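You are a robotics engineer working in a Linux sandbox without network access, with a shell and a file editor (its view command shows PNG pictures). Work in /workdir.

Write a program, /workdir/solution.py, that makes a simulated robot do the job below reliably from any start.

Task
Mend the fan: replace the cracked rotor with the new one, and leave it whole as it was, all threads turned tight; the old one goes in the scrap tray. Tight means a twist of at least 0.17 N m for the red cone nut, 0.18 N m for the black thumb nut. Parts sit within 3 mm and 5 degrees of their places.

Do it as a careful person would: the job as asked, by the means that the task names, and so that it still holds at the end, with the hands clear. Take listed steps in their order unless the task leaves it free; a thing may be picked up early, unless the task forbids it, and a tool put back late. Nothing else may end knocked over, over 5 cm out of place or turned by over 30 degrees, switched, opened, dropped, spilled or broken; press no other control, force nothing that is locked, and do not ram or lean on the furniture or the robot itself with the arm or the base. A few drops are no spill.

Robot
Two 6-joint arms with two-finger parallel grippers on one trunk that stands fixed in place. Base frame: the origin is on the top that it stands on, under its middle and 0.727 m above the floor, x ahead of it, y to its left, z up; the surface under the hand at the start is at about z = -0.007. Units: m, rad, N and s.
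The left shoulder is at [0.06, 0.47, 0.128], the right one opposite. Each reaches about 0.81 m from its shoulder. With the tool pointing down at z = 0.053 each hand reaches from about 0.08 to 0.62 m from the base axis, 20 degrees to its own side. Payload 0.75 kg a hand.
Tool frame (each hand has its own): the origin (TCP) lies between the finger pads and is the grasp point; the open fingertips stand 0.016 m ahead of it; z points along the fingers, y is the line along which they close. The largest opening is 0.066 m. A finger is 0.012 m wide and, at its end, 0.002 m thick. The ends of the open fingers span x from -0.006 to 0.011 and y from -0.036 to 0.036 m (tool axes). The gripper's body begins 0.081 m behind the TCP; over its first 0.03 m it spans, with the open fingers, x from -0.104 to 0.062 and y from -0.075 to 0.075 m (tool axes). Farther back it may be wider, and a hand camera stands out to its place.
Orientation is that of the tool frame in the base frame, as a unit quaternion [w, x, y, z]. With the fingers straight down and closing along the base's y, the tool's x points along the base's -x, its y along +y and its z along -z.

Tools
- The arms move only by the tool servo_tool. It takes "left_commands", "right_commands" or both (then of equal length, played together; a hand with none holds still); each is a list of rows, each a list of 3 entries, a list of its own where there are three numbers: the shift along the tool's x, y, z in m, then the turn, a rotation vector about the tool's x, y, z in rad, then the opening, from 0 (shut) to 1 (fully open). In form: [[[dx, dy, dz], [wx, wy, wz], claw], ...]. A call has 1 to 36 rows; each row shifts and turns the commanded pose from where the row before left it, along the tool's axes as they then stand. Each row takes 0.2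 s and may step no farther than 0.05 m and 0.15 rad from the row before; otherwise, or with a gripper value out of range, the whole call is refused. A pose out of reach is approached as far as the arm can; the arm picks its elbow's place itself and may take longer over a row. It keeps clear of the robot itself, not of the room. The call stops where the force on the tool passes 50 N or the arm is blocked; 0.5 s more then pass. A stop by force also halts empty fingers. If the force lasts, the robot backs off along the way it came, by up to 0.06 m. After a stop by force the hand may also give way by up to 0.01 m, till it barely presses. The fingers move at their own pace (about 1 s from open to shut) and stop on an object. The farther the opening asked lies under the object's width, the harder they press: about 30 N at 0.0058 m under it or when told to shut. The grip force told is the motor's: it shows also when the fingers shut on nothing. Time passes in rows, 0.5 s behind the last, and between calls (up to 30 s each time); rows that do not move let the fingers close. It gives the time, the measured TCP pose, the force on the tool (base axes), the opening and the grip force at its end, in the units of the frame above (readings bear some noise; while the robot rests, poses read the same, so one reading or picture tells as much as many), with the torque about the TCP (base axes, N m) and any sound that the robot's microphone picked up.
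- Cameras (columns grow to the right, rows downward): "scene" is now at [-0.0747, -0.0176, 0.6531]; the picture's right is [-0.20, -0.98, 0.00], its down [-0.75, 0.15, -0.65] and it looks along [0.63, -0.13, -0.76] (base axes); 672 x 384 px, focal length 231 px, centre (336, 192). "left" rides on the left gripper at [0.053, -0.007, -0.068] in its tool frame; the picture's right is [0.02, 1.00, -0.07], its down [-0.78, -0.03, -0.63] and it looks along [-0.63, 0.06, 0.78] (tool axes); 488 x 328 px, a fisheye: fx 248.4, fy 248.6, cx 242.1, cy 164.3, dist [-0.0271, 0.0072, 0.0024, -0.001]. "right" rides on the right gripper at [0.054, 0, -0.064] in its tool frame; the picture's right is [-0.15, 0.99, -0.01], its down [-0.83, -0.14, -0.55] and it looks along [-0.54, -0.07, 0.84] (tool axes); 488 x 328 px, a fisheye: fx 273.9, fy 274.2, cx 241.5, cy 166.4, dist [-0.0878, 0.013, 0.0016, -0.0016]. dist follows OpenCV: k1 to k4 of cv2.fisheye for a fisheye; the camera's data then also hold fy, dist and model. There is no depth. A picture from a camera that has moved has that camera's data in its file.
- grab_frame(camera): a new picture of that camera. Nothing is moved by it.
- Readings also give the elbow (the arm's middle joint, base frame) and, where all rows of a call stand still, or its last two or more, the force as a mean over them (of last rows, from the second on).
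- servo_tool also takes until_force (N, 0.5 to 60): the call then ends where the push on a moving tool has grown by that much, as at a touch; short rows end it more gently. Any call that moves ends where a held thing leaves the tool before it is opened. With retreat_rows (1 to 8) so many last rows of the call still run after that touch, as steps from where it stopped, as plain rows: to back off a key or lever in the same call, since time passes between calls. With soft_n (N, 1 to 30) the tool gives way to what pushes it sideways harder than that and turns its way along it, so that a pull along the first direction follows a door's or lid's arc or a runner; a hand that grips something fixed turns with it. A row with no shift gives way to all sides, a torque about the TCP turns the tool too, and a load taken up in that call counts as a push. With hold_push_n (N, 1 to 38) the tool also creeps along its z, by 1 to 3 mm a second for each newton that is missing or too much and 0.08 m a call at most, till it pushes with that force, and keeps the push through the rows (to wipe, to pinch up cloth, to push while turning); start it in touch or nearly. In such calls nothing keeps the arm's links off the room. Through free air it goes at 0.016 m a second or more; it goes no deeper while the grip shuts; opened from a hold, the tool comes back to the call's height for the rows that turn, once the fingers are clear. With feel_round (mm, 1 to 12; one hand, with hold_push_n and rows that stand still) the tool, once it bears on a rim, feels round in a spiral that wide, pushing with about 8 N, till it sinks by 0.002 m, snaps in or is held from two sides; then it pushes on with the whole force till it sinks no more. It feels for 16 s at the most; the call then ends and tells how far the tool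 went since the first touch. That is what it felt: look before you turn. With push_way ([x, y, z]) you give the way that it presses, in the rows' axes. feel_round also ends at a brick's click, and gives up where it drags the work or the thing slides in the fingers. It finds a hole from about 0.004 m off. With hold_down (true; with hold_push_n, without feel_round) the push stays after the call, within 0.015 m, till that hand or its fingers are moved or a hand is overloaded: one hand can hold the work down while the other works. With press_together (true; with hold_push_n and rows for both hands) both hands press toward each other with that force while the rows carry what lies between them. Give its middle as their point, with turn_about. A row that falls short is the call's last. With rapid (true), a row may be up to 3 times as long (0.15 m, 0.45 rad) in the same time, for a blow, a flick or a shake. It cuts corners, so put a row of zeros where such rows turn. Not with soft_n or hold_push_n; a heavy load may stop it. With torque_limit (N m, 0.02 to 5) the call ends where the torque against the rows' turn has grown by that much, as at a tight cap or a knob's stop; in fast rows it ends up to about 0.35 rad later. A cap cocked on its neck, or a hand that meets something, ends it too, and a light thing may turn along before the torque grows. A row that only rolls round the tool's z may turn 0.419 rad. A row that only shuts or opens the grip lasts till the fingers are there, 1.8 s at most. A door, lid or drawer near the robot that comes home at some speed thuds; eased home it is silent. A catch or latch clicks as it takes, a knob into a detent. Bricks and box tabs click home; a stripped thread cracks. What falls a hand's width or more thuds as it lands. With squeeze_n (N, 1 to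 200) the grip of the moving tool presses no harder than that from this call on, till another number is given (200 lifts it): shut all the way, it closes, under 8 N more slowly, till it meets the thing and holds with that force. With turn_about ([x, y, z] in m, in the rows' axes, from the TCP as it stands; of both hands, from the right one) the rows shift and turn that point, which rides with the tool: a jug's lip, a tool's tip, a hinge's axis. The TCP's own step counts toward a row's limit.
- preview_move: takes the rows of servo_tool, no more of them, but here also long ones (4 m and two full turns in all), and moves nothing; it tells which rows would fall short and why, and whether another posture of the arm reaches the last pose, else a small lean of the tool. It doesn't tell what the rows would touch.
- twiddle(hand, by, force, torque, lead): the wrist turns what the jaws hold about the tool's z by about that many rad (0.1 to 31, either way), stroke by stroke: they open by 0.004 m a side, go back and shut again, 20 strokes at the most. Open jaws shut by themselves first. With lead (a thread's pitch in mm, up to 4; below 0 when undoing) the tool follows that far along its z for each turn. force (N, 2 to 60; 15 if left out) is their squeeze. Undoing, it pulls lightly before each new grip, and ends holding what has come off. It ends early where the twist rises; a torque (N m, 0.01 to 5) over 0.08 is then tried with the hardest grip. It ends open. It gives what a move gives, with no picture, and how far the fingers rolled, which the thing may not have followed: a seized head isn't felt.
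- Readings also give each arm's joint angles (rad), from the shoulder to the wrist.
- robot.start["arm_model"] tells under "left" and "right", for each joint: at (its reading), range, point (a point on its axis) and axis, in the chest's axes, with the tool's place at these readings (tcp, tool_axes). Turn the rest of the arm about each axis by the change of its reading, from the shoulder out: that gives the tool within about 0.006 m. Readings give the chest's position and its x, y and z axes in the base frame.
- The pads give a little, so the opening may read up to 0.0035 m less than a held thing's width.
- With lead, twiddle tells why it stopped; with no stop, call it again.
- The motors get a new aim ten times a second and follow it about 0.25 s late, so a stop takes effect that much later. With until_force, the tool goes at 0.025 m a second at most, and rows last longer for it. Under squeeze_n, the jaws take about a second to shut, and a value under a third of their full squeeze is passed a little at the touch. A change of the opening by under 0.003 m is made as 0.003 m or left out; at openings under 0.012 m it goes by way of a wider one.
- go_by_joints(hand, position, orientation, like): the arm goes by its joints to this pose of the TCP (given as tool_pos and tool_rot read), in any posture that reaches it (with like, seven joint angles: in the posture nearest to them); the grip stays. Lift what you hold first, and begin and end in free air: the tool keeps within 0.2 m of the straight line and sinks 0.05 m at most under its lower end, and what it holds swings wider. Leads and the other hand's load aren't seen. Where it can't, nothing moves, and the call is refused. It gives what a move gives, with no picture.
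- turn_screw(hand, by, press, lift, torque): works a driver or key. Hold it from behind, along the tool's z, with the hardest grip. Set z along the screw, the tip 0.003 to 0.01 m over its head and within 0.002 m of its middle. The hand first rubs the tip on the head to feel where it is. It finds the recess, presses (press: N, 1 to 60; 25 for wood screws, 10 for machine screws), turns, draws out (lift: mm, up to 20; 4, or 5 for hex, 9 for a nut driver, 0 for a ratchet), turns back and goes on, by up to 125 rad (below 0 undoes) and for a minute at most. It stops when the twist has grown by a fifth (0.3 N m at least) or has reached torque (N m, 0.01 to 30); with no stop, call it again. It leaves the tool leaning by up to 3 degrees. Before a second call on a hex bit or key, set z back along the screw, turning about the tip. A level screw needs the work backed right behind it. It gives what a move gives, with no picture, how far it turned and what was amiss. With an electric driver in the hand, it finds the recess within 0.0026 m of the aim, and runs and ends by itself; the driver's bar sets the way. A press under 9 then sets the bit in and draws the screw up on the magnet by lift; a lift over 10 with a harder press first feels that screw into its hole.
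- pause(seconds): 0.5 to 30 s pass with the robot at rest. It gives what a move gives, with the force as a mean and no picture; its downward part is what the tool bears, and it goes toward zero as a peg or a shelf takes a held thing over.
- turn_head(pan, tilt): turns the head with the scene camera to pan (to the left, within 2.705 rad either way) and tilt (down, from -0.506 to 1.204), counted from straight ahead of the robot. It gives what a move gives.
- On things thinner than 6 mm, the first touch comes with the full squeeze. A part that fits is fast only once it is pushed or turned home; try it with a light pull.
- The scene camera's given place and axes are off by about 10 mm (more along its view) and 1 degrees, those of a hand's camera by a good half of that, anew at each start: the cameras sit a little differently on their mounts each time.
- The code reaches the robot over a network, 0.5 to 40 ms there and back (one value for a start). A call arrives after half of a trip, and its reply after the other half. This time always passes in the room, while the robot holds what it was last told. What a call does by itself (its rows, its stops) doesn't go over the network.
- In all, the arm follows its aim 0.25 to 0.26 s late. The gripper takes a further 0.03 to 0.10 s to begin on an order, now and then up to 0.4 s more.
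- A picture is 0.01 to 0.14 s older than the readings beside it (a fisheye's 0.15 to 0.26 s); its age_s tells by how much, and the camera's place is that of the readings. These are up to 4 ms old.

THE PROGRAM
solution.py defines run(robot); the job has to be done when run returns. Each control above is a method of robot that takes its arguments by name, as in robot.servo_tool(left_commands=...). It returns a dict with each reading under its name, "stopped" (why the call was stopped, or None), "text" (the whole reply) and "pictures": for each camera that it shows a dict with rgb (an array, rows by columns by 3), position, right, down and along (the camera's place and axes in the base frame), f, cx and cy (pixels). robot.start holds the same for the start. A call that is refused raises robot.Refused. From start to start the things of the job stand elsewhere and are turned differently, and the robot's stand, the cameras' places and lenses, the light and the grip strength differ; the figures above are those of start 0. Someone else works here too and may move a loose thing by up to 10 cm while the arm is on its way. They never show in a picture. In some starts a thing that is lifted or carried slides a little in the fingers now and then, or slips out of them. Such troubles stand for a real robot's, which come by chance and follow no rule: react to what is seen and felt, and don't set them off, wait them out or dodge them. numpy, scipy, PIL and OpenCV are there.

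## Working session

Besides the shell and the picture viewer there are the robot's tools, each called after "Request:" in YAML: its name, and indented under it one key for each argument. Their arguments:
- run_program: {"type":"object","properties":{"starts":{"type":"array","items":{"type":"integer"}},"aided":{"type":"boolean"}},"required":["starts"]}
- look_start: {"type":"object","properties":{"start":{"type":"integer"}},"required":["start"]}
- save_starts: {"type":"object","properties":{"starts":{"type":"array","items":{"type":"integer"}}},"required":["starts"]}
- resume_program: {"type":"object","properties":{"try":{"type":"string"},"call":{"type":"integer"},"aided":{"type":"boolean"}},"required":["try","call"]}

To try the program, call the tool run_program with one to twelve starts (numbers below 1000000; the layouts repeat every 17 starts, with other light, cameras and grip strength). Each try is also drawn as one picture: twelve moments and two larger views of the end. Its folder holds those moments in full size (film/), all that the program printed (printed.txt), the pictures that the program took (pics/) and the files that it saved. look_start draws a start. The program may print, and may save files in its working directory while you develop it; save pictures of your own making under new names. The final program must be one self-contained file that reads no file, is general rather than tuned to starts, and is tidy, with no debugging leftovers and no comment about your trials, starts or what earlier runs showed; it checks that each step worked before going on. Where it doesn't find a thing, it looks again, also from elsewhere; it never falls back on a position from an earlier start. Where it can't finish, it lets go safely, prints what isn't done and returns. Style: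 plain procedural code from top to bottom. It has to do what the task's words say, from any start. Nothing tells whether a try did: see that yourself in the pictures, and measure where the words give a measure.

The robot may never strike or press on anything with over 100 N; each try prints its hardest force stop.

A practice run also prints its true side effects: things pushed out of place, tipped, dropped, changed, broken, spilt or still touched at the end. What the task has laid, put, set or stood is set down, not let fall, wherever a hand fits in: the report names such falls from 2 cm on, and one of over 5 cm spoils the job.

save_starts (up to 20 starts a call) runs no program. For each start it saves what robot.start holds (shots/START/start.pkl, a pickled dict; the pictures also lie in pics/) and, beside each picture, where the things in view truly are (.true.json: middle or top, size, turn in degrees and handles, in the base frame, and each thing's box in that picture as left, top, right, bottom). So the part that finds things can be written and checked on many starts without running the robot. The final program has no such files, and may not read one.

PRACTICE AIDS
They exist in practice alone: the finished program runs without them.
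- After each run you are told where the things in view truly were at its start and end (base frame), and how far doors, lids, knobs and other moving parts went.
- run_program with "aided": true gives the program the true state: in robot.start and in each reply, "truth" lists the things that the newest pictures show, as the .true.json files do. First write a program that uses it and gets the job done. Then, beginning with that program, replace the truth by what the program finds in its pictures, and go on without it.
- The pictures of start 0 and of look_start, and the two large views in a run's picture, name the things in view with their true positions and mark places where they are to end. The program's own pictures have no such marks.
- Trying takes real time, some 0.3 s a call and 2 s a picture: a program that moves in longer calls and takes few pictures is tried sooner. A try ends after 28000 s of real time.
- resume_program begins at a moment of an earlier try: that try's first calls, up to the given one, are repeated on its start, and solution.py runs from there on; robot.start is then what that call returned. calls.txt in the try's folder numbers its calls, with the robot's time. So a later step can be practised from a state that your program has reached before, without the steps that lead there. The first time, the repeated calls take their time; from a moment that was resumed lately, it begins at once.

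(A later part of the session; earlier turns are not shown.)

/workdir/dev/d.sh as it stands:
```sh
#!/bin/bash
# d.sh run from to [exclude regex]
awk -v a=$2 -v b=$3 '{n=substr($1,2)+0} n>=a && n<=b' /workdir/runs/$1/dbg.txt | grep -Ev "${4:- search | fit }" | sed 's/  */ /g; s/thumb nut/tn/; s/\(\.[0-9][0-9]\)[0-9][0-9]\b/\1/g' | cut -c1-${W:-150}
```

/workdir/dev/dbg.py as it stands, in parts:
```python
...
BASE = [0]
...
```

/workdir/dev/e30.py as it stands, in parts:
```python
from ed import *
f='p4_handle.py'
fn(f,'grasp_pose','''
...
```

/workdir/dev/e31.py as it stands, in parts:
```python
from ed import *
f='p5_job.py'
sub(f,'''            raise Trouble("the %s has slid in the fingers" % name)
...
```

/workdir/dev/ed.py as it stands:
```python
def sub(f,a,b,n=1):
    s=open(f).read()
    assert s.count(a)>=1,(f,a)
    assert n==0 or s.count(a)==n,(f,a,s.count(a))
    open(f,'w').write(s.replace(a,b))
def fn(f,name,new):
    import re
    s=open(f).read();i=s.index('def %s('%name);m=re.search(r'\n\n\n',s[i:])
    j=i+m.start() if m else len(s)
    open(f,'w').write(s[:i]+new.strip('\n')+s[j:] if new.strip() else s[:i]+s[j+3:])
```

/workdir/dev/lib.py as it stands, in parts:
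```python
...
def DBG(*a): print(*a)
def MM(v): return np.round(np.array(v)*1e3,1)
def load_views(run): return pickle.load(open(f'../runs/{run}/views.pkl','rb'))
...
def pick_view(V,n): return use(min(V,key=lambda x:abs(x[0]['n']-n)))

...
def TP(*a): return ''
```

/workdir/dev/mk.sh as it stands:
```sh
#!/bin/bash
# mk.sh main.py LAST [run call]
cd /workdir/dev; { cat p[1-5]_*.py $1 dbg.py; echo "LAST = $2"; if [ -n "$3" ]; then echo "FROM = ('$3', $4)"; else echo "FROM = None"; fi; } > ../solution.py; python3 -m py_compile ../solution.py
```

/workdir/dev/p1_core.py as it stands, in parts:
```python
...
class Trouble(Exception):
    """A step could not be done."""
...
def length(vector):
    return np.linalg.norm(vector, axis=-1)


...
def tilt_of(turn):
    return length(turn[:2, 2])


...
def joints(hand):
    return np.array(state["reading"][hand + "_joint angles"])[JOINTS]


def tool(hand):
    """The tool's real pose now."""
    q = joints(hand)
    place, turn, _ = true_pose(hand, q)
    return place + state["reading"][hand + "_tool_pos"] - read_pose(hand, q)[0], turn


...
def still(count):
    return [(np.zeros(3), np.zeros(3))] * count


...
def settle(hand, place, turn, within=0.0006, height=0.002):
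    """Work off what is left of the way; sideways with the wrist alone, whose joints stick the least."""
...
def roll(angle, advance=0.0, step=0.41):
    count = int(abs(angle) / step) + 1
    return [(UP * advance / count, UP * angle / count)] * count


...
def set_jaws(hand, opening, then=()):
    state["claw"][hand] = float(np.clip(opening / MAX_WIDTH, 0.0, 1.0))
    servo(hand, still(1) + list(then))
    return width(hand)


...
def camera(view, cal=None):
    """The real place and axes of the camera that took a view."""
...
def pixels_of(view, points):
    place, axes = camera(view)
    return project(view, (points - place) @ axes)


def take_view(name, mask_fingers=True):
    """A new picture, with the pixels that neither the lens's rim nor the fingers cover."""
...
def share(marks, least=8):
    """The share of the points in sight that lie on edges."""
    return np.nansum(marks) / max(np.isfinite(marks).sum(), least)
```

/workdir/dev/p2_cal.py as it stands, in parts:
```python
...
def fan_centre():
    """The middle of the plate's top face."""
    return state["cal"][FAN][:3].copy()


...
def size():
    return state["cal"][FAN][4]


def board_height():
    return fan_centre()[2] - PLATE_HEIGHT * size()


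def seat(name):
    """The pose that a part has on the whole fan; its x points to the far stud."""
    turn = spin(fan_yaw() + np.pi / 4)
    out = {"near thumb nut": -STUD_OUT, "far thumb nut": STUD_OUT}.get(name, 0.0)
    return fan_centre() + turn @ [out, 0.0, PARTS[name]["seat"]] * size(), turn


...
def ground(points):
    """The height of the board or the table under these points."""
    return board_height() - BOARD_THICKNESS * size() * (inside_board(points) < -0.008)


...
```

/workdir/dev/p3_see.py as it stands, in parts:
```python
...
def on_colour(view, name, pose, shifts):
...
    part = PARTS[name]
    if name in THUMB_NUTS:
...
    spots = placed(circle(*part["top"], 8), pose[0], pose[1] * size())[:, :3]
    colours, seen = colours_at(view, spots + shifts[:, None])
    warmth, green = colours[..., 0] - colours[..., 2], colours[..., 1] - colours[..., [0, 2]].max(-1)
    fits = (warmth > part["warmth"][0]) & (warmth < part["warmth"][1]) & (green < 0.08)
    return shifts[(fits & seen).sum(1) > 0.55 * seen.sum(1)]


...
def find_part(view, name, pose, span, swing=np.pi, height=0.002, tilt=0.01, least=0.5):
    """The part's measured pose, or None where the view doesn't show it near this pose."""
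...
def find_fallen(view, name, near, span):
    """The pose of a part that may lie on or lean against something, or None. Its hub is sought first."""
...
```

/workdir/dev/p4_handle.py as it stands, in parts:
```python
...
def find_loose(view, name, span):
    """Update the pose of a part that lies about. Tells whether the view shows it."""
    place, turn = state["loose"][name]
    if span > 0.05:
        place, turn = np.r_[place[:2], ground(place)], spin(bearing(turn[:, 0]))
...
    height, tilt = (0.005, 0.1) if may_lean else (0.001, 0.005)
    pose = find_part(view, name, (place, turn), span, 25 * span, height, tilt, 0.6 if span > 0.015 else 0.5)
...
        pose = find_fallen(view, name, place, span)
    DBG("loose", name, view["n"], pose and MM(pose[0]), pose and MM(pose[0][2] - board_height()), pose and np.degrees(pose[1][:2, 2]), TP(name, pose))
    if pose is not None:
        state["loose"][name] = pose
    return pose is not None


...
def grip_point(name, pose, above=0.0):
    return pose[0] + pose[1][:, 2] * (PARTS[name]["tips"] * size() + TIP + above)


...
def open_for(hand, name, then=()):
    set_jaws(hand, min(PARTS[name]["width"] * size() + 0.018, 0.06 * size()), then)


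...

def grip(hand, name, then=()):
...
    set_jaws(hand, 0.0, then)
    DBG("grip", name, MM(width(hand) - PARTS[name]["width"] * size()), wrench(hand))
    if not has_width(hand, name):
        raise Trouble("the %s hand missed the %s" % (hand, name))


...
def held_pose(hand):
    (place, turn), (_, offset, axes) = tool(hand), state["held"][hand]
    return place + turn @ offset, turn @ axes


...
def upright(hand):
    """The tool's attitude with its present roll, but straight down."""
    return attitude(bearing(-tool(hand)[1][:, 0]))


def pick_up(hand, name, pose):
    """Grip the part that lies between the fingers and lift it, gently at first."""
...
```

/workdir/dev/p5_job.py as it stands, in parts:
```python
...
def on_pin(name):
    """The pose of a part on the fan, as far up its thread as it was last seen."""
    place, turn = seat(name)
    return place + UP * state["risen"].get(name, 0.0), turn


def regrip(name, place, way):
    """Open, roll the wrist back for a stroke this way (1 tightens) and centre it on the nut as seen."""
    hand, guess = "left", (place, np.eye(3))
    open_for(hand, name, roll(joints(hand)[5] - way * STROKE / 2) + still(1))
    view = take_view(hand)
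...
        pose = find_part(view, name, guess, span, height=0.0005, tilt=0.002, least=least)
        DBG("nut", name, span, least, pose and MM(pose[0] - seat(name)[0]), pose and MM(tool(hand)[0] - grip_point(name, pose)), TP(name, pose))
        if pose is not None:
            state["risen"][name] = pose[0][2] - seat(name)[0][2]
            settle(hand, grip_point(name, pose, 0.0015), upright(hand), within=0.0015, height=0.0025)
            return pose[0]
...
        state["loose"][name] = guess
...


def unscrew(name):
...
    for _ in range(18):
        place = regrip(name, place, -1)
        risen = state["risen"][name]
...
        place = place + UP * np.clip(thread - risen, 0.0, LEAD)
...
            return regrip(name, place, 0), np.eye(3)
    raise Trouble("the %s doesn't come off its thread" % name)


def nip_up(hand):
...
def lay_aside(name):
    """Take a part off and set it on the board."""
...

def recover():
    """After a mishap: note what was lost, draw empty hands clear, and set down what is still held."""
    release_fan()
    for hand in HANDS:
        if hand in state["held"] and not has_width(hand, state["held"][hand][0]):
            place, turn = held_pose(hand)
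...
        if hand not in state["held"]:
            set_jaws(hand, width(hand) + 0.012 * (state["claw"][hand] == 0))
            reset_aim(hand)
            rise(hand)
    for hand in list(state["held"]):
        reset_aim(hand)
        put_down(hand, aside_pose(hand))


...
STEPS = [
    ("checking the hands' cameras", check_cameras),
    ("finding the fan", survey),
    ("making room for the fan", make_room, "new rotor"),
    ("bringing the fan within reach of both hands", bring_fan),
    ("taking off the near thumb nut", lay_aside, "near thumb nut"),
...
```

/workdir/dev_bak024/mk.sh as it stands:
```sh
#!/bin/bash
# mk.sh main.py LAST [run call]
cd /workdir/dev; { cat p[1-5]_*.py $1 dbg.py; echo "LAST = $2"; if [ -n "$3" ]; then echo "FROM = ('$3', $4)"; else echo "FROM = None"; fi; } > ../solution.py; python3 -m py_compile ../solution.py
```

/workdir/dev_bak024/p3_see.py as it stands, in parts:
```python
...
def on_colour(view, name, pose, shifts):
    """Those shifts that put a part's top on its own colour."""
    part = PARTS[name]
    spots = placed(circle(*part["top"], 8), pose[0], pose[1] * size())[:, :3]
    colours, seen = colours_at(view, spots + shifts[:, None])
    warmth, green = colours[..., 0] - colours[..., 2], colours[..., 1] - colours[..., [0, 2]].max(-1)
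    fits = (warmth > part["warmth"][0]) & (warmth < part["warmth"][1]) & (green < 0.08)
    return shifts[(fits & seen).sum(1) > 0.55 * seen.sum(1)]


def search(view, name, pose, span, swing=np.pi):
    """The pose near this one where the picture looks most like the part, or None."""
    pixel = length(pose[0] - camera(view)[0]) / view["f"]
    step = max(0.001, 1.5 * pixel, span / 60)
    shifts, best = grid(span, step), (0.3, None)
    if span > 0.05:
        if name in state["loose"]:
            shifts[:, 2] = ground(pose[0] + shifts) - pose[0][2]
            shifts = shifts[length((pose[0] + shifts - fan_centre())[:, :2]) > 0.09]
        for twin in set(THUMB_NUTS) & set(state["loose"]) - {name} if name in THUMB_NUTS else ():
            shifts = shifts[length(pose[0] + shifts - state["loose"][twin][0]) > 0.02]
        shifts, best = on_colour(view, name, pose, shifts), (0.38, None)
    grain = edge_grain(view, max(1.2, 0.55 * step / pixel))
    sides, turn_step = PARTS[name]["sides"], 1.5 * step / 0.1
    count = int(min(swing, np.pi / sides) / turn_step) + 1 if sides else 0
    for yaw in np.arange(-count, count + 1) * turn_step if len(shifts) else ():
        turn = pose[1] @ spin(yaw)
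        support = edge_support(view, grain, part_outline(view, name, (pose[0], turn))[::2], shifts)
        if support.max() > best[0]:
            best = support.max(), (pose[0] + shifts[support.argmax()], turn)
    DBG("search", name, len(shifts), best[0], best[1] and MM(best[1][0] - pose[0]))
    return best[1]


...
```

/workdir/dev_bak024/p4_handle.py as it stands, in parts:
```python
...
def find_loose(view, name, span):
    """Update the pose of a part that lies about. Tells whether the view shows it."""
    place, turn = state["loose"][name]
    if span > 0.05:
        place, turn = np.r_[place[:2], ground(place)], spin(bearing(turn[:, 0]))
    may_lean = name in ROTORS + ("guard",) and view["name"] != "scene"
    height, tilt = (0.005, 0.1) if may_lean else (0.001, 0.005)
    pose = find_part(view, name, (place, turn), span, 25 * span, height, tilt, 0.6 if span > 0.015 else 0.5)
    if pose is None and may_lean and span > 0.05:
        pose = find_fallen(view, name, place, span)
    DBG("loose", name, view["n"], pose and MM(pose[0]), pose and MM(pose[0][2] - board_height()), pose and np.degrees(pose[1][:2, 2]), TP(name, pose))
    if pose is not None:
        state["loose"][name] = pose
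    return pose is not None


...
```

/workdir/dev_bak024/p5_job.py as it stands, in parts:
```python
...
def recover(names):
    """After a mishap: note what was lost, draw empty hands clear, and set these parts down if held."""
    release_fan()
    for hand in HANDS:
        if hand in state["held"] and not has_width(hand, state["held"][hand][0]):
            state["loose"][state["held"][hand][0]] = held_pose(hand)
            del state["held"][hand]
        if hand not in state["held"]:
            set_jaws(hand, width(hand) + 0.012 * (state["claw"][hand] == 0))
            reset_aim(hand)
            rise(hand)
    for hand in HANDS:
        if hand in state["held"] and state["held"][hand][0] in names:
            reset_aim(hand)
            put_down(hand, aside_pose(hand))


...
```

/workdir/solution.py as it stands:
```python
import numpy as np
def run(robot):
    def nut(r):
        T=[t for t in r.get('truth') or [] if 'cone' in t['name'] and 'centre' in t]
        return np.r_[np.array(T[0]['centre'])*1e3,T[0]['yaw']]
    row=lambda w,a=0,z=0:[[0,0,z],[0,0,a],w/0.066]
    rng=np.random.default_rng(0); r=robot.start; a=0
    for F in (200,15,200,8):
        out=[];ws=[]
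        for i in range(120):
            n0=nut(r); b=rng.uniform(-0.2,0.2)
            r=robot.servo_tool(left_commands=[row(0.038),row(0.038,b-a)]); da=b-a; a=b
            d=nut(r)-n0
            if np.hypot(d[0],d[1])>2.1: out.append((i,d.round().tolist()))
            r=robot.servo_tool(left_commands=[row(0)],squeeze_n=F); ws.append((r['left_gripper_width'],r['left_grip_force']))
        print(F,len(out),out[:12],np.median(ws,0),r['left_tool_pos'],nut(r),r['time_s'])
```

```bash
cd /workdir/dev; grep -c "strokes_left" p5_job.py; cat > e32.py <<'EOF'
from ed import *
f='p4_handle.py'
sub(f,'''def grip(hand, name, then=()):
    set_jaws(hand, 0.0, then)
''','''def grip(hand, name, then=()):
    """Touch the part softly, then squeeze."""
    set_jaws(hand, PARTS[name]["width"] * size())
    set_jaws(hand, 0.0, then)
''')
sub(f,'''    if pose is None and may_lean and span > 0.05:''','''    if pose is None and name != "tray" and view["name"] != "scene" and span > 0.05:''')
sub(f,'''    may_lean = name in ROTORS + ("guard",) and view["name"] != "scene"
''','''    may_lean = view["name"] != "scene" and (name in ROTORS + ("guard",) or place[2] > ground(place) + 0.005)
''')
f='p5_job.py'
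fn(f,'regrip','''
def regrip(name, place, way):
    """Open, roll the wrist back for a stroke this way (1 tightens) and centre it on the nut as seen."""
    hand, guess = "left", (place, np.eye(3))
    open_for(hand, name, roll(joints(hand)[5] - way * STROKE / 2) + still(1))
    view = take_view(hand)
    threaded = place[2] - seat(name)[0][2] < PARTS[name]["thread"] - 0.0015
    for span, least in ((0.004, 0.68), (0.012 if threaded else 0.005, 0.68), (0.004, 0.35)):
        pose = find_part(view, name, guess, span, height=0.0005, tilt=0.002, least=least)
        DBG("nut", name, span, least, pose and MM(pose[0] - seat(name)[0]), pose and MM(tool(hand)[0] - grip_point(name, pose)), TP(name, pose))
        if pose is not None:
            state["risen"][name] = pose[0][2] - seat(name)[0][2]
            settle(hand, grip_point(name, pose, 0.0015), upright(hand), within=0.0015, height=0.0025)
            return pose[0]
    if not threaded:  # A free nut may have gone along with a finger.
        state["loose"][name] = guess
        pick_up(hand, name, guess)
    raise Trouble("the %s is not in its place between the fingers" % name)
''')
fn(f,'unscrew','''
def unscrew(name):
    """Turn a nut past the end of its thread, seeing that it rises as it should. Returns its pose."""
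    place, turned, thread = on_pin(name)[0], state["risen"].get(name, 0.0), PARTS[name]["thread"]
    for _ in range(18):
        place = regrip(name, place, -1)
        risen = state["risen"][name]
        grip("left", name, roll(-STROKE, -LEAD * (risen < thread - LEAD)))
        place = place + UP * np.clip(thread - risen, 0.0, LEAD)
        turned = min(turned, risen + 0.0015) + LEAD
        if turned > thread + LEAD:
            return regrip(name, place, 0), np.eye(3)
    raise Trouble("the %s doesn't come off its thread" % name)
''')
sub(f,'''            state["loose"][state["held"][hand][0]] = held_pose(hand)
            del state["held"][hand]
''','''            place, turn = held_pose(hand)
            state["loose"][state["held"].pop(hand)[0]] = np.r_[place[:2], ground(place)], turn
''')
f='p3_see.py'
sub(f,'''        for twin in set(THUMB_NUTS) & set(state["loose"]) - {name} if name in THUMB_NUTS else ():
            shifts = shifts[length(pose[0] + shifts - state["loose"][twin][0]) > 0.02]
''','')
sub(f,'''    """Those shifts that put a part's top on its own colour."""
    part = PARTS[name]
''','''    """Those shifts that put a part's top on its own colour, and not on its twin."""
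    part = PARTS[name]
    if name in THUMB_NUTS:
        twin = THUMB_NUTS[1 - THUMB_NUTS.index(name)]
        twin_pixel = pixels_of(view, state["loose"].get(twin, seat(twin))[0])
        shifts = shifts[length(pixels_of(view, pose[0] + shifts) - twin_pixel) > 0.02 * view["f"] / length(pose[0] - camera(view)[0])]
''')
EOF
python3 e32.py; cat lib.py | head -40; cat t_f.py | head -40
```

```text
3
import pickle,sys,os,glob
src=''.join(open(f).read() for f in os.environ.get('PARTS',' '.join(sorted(glob.glob('p[0-9]_*.py')))).split())
exec(src)
from vis0 import dots,tile
np.set_printoptions(precision=1,suppress=True,linewidth=200,legacy='1.25')
def DBG(*a): print(*a)
def MM(v): return np.round(np.array(v)*1e3,1)
def load_views(run): return pickle.load(open(f'../runs/{run}/views.pkl','rb'))
def use(entry):
    v,st,rd=entry;state.update(pickle.loads(st));state['reading']=rd
    return dict(v,image=v['rgb'].astype(np.float32),clear=v['clear'].astype(np.float32))
def pick_view(V,n): return use(min(V,key=lambda x:abs(x[0]['n']-n)))

def FIT(views,kind,outline_of,change,marks): state['lastfit']=(trace(views[-1],outline_of(views[-1],change))[0],marks[-1]);DBG('fit',kind,MM(change),round(share(np.hstack(marks),24),2))
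def FOLLOW(*a): pass
def CHECK(*a): pass
import json
def shot(s):
    class Rb:
        start=pickle.load(open(f'../shots/{s}/start.pkl','rb'))
        def grab_frame(camera): return Rb.start
    begin(Rb);T=sum([json.load(open(f))['things'] for n in (s,s%17,s%17+17) for f in glob.glob(f'../shots/{n}/pics/*.true.json')],[])
    return lambda n:[t for t in T if t['name']==n and 'centre' in t][0] if any(t['name']==n and 'centre' in t for t in T) else dict(centre=[0,0,0],yaw=0,size=[0],foot_top_z=[0])
def TT(*a): return ''
def TP(*a): return ''
from lib import *
import time
TN={'guard':'wire guard','new rotor':'new rotor','old rotor':'cracked rotor','cone nut':'red cone nut'}
for a in sys.argv[1:]:
    if '_' in a: V=load_views(a);continue
    if not a.isdigit(): name=a;continue
    v=pick_view(V,int(a));t=time.time()
    T=[x for x in v['truth'] if x['name']==TN.get(name,'black thumb nut')][0]
    p=find_fallen(v,name,np.array(T['centre'])+[.03,.04,0],0.13)
    print(v['n'],p and (MM(p[0]),np.degrees(p[1][:2,2]),round(np.degrees(bearing(p[1][:,0])))),T['centre'],T['yaw'],T['tilt'],round(time.time()-t,1))
```

```bash
cd /workdir/dev; cat >> lib.py <<'EOF'
def TROUBLE(*a): pass
EOF
cat > t_g.py <<'EOF'
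from lib import *
import lib,time,re
lib.DBG=lambda *a:None
for run in sys.argv[1:]:
    V=load_views(run)
    ns=[int(m) for m in re.findall(r'\] track (\d+) ',open(f'../runs/{run}/dbg.txt').read())]
    for n in ns:
        v=pick_view(V,n)
        if v['name']!='left' or state['held'] or tool('left')[0][2]<fan_centre()[2]+0.05: continue
        out=[]
        for name in ('cone nut',)+THUMB_NUTS:
            t=time.time();p=find_fallen(v,name,fan_centre(),0.13)
            ref=state['loose'].get(name,seat(name))[0]
            out.append(f"{name[:4]}{'L' if name in state['loose'] else 'S'}:"+(f"{MM(p[0]-ref)} t{np.degrees(tilt_of(p[1])):.0f} q{share(state['lastfit'][1],24):.2f}" if p else '-'))
        print(run,n,' | '.join(out),round(time.time()-t,1))
EOF
python3 t_g.py 025_start26 025_start33 025_start38
```

```text
025_start26 52 coneS:[ -9.8  11.2 -30.9] t10 q0.53 | nearS:[95.6 26.8 38. ] t5 q0.74 | far S:[-102.3  -12.    38. ] t5 q0.74 0.6
025_start26 54 coneS:[-30.1  -8.2 -20.5] t11 q0.52 | nearS:[96.3 26.7 38.2] t7 q0.77 | far S:[-101.8  -11.8   38.2] t7 q0.77 0.6
025_start26 64 coneS:[-21.8  10.3 -32.4] t4 q0.55 | nearS:[0.8 0.7 1.5] t1 q0.87 | far S:[-116.1  -17.5  -21.4] t4 q0.55 0.6
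025_start26 66 coneS:- | nearS:[ 1.7 -0.2  1.5] t2 q0.87 | far S:[-111.8  -20.7   -4.7] t3 q0.58 0.5
025_start26 76 coneS:[-18.5  25.9 -68.7] t11 q0.53 | nearS:[-0.3  0.2  4.6] t9 q0.75 | far S:[-197.5 -127.8   18.7] t41 q0.57 0.5
025_start26 131 coneS:- | nearL:[ 113.3 -159.   104.5] t1 q0.67 | far S:[-1.1  7.1  9.1] t19 q0.82 0.5
025_start26 187 coneS:[-15.3  14.  -18.4] t3 q0.58 | nearL:[  85.6 -152.3   61.6] t3 q0.57 | far L:[  90.  -217.8   61.9] t3 q0.57 0.6
025_start26 338 coneL:[ 127.5 -454.1   95.6] t29 q0.52 | nearL:[  67.4 -144.3   99.5] t12 q0.65 | far L:[  71.8 -209.8   99.7] t12 q0.65 0.7
025_start26 420 coneS:[-0.  -0.7 -1.1] t1 q0.84 | nearL:[ 132.3 -141.1   96.9] t20 q0.64 | far L:[ 136.6 -206.6   97.1] t20 q0.64 0.7
025_start26 450 coneS:[  64.6 -115.5   27.1] t35 q0.68 | nearL:[ 107.1 -162.8  111. ] t26 q0.75 | far L:[ 111.5 -228.3  111.3] t26 q0.75 0.6
025_start26 534 coneS:[  85.9 -115.3   18.8] t33 q0.59 | nearL:[ 140.2 -229.6  -20.4] t22 q0.54 | far S:[0.9 1.1 7.6] t15 q0.77 0.4
025_start26 615 coneS:[-75.5  15.   32.8] t26 q0.57 | nearS:[-4.1 -1.5  9.1] t16 q0.69 | far S:[-36.3 -93.  -81. ] t40 q0.89 0.5
025_start26 621 coneS:[  40.7 -112.1   42.3] t27 q0.61 | nearS:[1.8 1.4 1.1] t2 q0.85 | far S:[-99.2 -32.9  30.4] t21 q0.58 0.7
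025_start26 623 coneS:[  35.1 -110.1   45.3] t29 q0.61 | nearS:[95.6 35.7 33.2] t13 q0.62 | far S:[-100.4  -24.9   36.2] t1 q0.72 0.6
025_start26 635 coneS:[  14.4 -122.2   37.2] t32 q0.56 | nearS:[96.5 28.1 38.1] t6 q0.65 | far S:[-101.3  -12.9   38.1] t6 q0.65 0.7
025_start33 75 coneS:[-31.5 -20.2 -71.2] t9 q0.54 | nearS:[ 35.9 -50.2 -72.3] t11 q0.54 | far S:[-141.8   46.4  -80.3] t11 q0.60 0.5
025_start33 77 coneS:[ 37.7   3.9 -72.1] t10 q0.52 | nearS:[ 90.2 -42.3  36.4] t7 q0.75 | far S:[-88.1  56.1  36.4] t7 q0.75 0.5
025_start33 87 coneS:[-18.9  12.3 -20.7] t2 q0.52 | nearS:[ 0.6 -1.2  1.8] t2 q0.82 | far S:[-97.2 -33.   29.1] t16 q0.65 0.5
025_start33 89 coneS:- | nearS:[1.1 1.4 1.8] t2 q0.82 | far S:[-112.3  -19.6  -14.2] t4 q0.53 0.5
025_start33 99 coneS:[124.5 -56.2 -36.8] t36 q0.83 | nearS:[-0.1 -3.3  5.8] t26 q0.76 | far S:[-116.7  -11.6  -66. ] t21 q0.57 0.4
025_start33 159 coneS:- | nearL:[ 117.  -162.3   99.7] t6 q0.81 | far S:[-83.6 -25.8  29.3] t8 q0.76 0.4
025_start33 215 coneS:- | nearL:[  81.2 -303.4   35.5] t8 q0.68 | far L:[  81.7 -370.3   35.5] t8 q0.68 0.5
025_start33 361 coneL:- | nearL:[  80.9 -180.6   95.3] t24 q0.60 | far L:[  81.4 -247.5   95.3] t24 q0.60 0.5
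025_start33 437 coneS:[-0.1 -0.4 -0.9] t1 q0.77 | nearL:[  83.7 -177.5  101.6] t24 q0.59 | far L:[  84.2 -244.4  101.6] t24 q0.59 0.5
025_start33 462 coneS:- | nearL:[  75.1 -193.1   27.2] t15 q0.55 | far L:[  75.6 -260.    27.2] t15 q0.55 0.5
025_start33 528 coneS:[ 33.9 -55.  -73.4] t19 q0.64 | nearL:[ 141.3 -219.2   -9.9] t24 q0.88 | far S:[-57.4 -89.  -80.7] t24 q0.88 0.4
025_start33 590 coneS:[ 70.  -55.9 -62. ] t40 q0.69 | nearS:[-3.4  1.8  9. ] t16 q0.74 | far S:[-48.3 -90.4 -63. ] t39 q0.71 0.5
025_start33 596 coneS:[29.  24.5 25.1] t24 q0.56 | nearS:[1.6 1.2 1.6] t2 q0.84 | far S:[-129.2  -62.   -47. ] t20 q0.59 0.5
025_start33 598 coneS:[42.7 -3.3 30.8] t27 q0.60 | nearS:[90.5 39.4 33.8] t6 q0.69 | far S:[-99.3 -34.5  33.8] t6 q0.69 0.5
025_start33 609 coneS:- | nearS:[ 54.5 -38.9  33.3] t25 q0.73 | far S:[-49.7  75.9 -85.6] t16 q0.62 0.6
025_start38 75 coneS:- | nearS:[ 74.5  -1.8 -73.7] t9 q0.60 | far S:[-139.1  -15.2  -73.7] t9 q0.60 0.6
025_start38 77 coneS:- | nearS:[3.7 2.2 3.5] t4 q0.72 | far S:[-123.4 -143.    -5.8] t45 q0.57 0.6
025_start38 89 coneS:[-18.2  14.3 -11.8] t3 q0.57 | nearS:[1.3 1.8 2.3] t2 q0.84 | far S:[-152.1  -18.7  -81.8] t9 q0.58 0.6
025_start38 91 coneS:[-32.3 -16.  -64. ] t9 q0.52 | nearS:[1.  1.1 0.6] t2 q0.79 | far S:[-186.1 -124.2   10.6] t39 q0.59 0.6
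025_start38 99 coneS:- | nearS:[ 1.7 -0.8  1.1] t2 q0.82 | far S:[-127.9 -172.3  -28.9] t39 q0.53 0.6
025_start38 101 coneS:- | nearS:[1.9 2.1 1.8] t2 q0.82 | far S:[-151.5  -26.   -81.6] t10 q0.65 0.5
025_start38 111 coneS:[ 84.6 -46.6  -4.6] t34 q0.68 | nearS:[-3.4  2.8  8.2] t14 q0.64 | far S:[-216.9 -137.8    9.4] t40 q0.60 0.5
025_start38 165 coneS:- | nearL:- | far S:[-0.2  4.5  8.8] t22 q0.82 0.5
025_start38 224 coneS:- | nearL:[  86.7 -131.4  -15.6] t10 q0.53 | far L:[  80.7 -195.7  -14.5] t10 q0.53 0.6
025_start38 372 coneL:- | nearL:[ 165.7 -117.7   96.8] t25 q0.55 | far L:[ 159.7 -181.9   97.8] t25 q0.55 0.6
025_start38 453 coneS:[ 0.4 -0.5 -1. ] t0 q0.87 | nearL:[ 171.9 -114.2   96.2] t23 q0.64 | far L:[ 165.9 -178.5   97.2] t23 q0.64 0.7
025_start38 482 coneS:- | nearL:[ 101.1 -176.7   -1.9] t20 q0.56 | far L:[  95.1 -241.    -0.9] t20 q0.56 0.6
025_start38 554 coneS:[-18.4   3.5 -24.3] t33 q0.56 | nearL:[ 182.7 -157.8   34.7] t21 q0.57 | far S:[-63.4 -52.9 -38.1] t21 q0.57 0.5
025_start38 556 coneS:- | nearL:- | far S:- 0.6
025_start38 621 coneS:[-43.1 -50.8  12. ] t22 q0.61 | nearS:[-1.7 -1.4  7.9] t13 q0.73 | far S:[-108.5    4.9  -78.4] t41 q0.54 0.7
025_start38 627 coneS:- | nearS:[1.2 1.  1.8] t2 q0.84 | far S:[-141.3  -74.3  -75. ] t19 q0.52 0.6
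025_start38 629 coneS:[33.3  2.1 39.7] t40 q0.65 | nearS:[71.  14.5 17.1] t26 q0.54 | far S:[-133.5  -62.6   13.5] t25 q0.62 0.6
025_start38 640 coneS:- | nearS:[168.    8.9 -70.4] t21 q0.53 | far S:[-46.9  -4.8 -70.4] t21 q0.53 0.6
```

```bash
cd /workdir/dev; cp ../dev_bak024/p3_see.py p3_see.py; cat > e33.py <<'EOF'
from ed import *
f='p4_handle.py'
sub(f,'''    if pose is None and name != "tray" and view["name"] != "scene" and span > 0.05:''','''    if pose is None and may_lean and span > 0.05:''')
sub(f,'''    may_lean = view["name"] != "scene" and (name in ROTORS + ("guard",) or place[2] > ground(place) + 0.005)
''','''    may_lean = name in ROTORS + ("guard",) and view["name"] != "scene"
''')
f='p5_job.py'
sub(f,'''        state["loose"][name] = guess
        pick_up''','''        state["loose"][name] = np.r_[place[:2], board_height()], np.eye(3)
        pick_up''')
sub(f,'''            place, turn = held_pose(hand)
            state["loose"][state["held"].pop(hand)[0]] = np.r_[place[:2], ground(place)], turn
''','''            note_lost(hand)
''')
sub(f,'''def recover():''','''def note_lost(hand):
    """Expect a part that has slipped out on its pin if it was over that, else on the ground."""
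    (place, turn), name = held_pose(hand), state["held"].pop(hand)[0]
    pin = seat(name)[0] + UP * PARTS[name]["thread"]
    state["loose"][name] = np.r_[place[:2], pin[2] if length((place - pin)[:2]) < 0.012 else ground(place)], turn


def recover():''')
EOF
python3 e33.py; ./mk.sh x0.py 8 025_start41 225; grep CHECK ../runs/025_start41/dbg.txt | head -12; W=170 ./d.sh 025_start29 222 275
```

```text
[0 0s] CHECK checking the hands' cameras
[18 19s] CHECK finding the fan
[45 64s] CHECK making room for the fan
[49 75s] CHECK bringing the fan within reach of both hands
[65 109s] CHECK taking off the near thumb nut
[130 234s] CHECK taking off the near thumb nut
[135 240s] CHECK taking off the far thumb nut
[201 364s] CHECK taking off the guard
[225 396s] CHECK taking off the cone nut
[281 506s] CHECK taking off the cone nut
[312 568s] CHECK taking off the cone nut
[343 634s] CHECK taking off the cone nut
[226 394s] settle 6 [ 0.1 0.8 -1.6] [-1.8 -0.2 1.5]
[227 395s] grip guard 0.2 F[0.2, 0.8, 0.4] T0.01
[228 397s] pull [-0.6 0.7 19.4] F[-2.7, 5.9, -3.4] T-0.02
[231 402s] TROUBLE taking off the guard the left arm was stopped: stopped in row 9 (left hand): the held thing left the tool; the commanded pose is now the measured one
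[238 411s] CHECK taking off the guard
[241 414s] loose guard 241 None None None ([0.312, 0.185, 0.06], -23.0, 30)
[241 414s] hub guard 0.61 [-39. -24. 0.]
[241 414s] askew guard 0.50 [ -35.6 -13.5 30. -522. -22.2 -681.5]
[241 414s] loose guard 241 [300.4 177.5 43.6] 41.6 [ 8.11 26.672 ] ([0.312, 0.185, 0.06], -23.0, 30)
[244 420s] loose guard 244 [300.5 177.8 44.2] 42.2 [ 8.19 26.96] ([0.312, 0.185, 0.06], -23.0, 30)
[247 424s] loose guard 247 [301. 178. 43.9] 41.9 [ 8.20 26.40] ([0.312, 0.185, 0.06], -23.0, 30)
[249 428s] settle 0 [ 0.3 -0.1 -0.7] [1.4 1.9 2.1]
[250 429s] grip guard 0.2 F[-3.0, 2.5, -0.4] T0.24
[251 431s] pull [ 2. -0.3 18.5] F[2.2, -1.5, -1.7] T-0.01
[257 439s] hold guard 0 0.77 [ 1.6 -0.2 43.3] was [ 1.2 -0. 43.1] [1.32 0.89] ([0.384, 0.321, 0.051], 20.0, 1)
[259 442s] settle 0 [-1.4 1. -0. ] [ 2.6 -0.2 -5.4]
[260 444s] down [-0.2 0.7 -0.4] F[-0.6, 0.7, 4.1] T0.08
[264 447s] loose guard 264 [373. 326. 1.7] -0.3 [ 0.34 -0.07] ([0.383, 0.322, 0.021], 19.0, 0)
[264 447s] CHECK taking off the cone nut
[267 454s] track 267 False [0.96 0.96 1. 1. ] 0.977 85.0 0.62 [-0. 0.7 0. -0.8 -0. ] [-0.2 0.5 0.1] ([0.299, 0.019, 0.046], -23.0, 0)
[272 463s] hold fan [0.7 0.4 3.8] F[0.4, 0.6, -1.7] T-0.08 [ 0.766 0.176 2.281 2.196 0.522 -0.988]
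[273 465s] held fan [3.5 3. 1.3] F[-1.2, -2.3, 8.1] T0.08 
```

```bash
cd /workdir/dev; grep -c note_lost p5_job.py; ./mk.sh x0.py 8 025_start41 273; cat >> ../solution.py <<'EOF'
def RESUME(r, run, call):
    global robot
    V = [v for v in pickle.load(open('/workdir/runs/%s/views.pkl' % run, 'rb')) if v[0]['n'] == 274][0]
    robot = r; state.update(pickle.loads(V[1])); state['reading'] = r.start; BASE[0] = call
ONCE = [1]
def first(name):
    if ONCE:
        ONCE.pop(); regrip(name, seat(name)[0] + [-0.0068, 0, 0.006], 0)
    lay_aside(name)
STEPS[7] = (STEPS[7][0], first, 'cone nut')
EOF
```

```text
2
```

Request:
resume_program:
  try: "025_start41"
  call: 273
  aided: true

```text
start 41: the program ran to its end; ended at 532 s after 28 calls; force stops 0; side effects: none; picture: runs/031_start41/film.png
truly, at the start (base frame, m): exhaust fan frame middle [0.318, 0.085, 0.05], turned -93.0 degrees; new rotor middle [0.174, -0.156, 0.018], turned 12.0 degrees; wire guard middle [0.318, 0.085, 0.098], turned -93.0 degrees; red cone nut middle [0.318, 0.085, 0.076], turned -93.0 degrees; black thumb nut middle [0.246, 0.165, 0.089], turned -93.0 degrees; black thumb nut middle [0.39, 0.005, 0.089], turned -93.0 degrees; cracked rotor middle [0.318, 0.083, 0.052], turned -93.0 degrees; scrap tray top [0.369, -0.26, 0.011], turned 10.0 degrees; fan repair board middle [0.33, 0.05, 0.003], turned -91.0 degrees; scrap tray middle [0.369, -0.26, 0.018], turned -170.0 degrees; exhaust fan leaflet middle [0.6, 0.06, 0.131], turned -91.0 degrees
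truly, at the end (base frame, m): exhaust fan frame middle [0.304, 0.025, 0.05], turned -24.0 degrees; new rotor middle [0.173, -0.155, 0.018], turned 13.0 degrees; wire guard middle [0.375, 0.281, 0.027], turned 14.0 degrees; red cone nut middle [0.226, 0.369, 0.019], turned 173.0 degrees; black thumb nut middle [0.22, 0.212, 0.015], turned -3.0 degrees; black thumb nut middle [0.23, 0.28, 0.015], turned 21.0 degrees; cracked rotor middle [0.307, 0.024, 0.052], turned -24.0 degrees; scrap tray top [0.37, -0.259, 0.011], turned 10.0 degrees; scrap tray middle [0.37, -0.259, 0.018], turned -170.0 degrees; fan repair board middle [0.33, 0.05, 0.003], turned -91.0 degrees; small teal t-shirt middle [0.139, -0.709, 0.034], its own corners (two of the hem, then the upper outer ends) [[0.064, -0.704, 0.0], [0.13, -0.701, 0.0], [0.191, -0.798, 0.0], [0.082, -0.623, 0.0]], the middle of its top edge [0.229, -0.73, 0.0], 21% lying open
280 taking off the cone nut : the cone nut is not in its place between the fingers
The fan has its new rotor, its nuts are tight, and the old rotor is in the scrap tray.
```

```bash
cd /workdir/dev; ./mk.sh x0.py 16; tail -3 ../solution.py
```

```text
def TP(name, pose): return TT(TNAME[name], pose[0] if pose else tool('left')[0])
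LAST = 16
FROM = None
```

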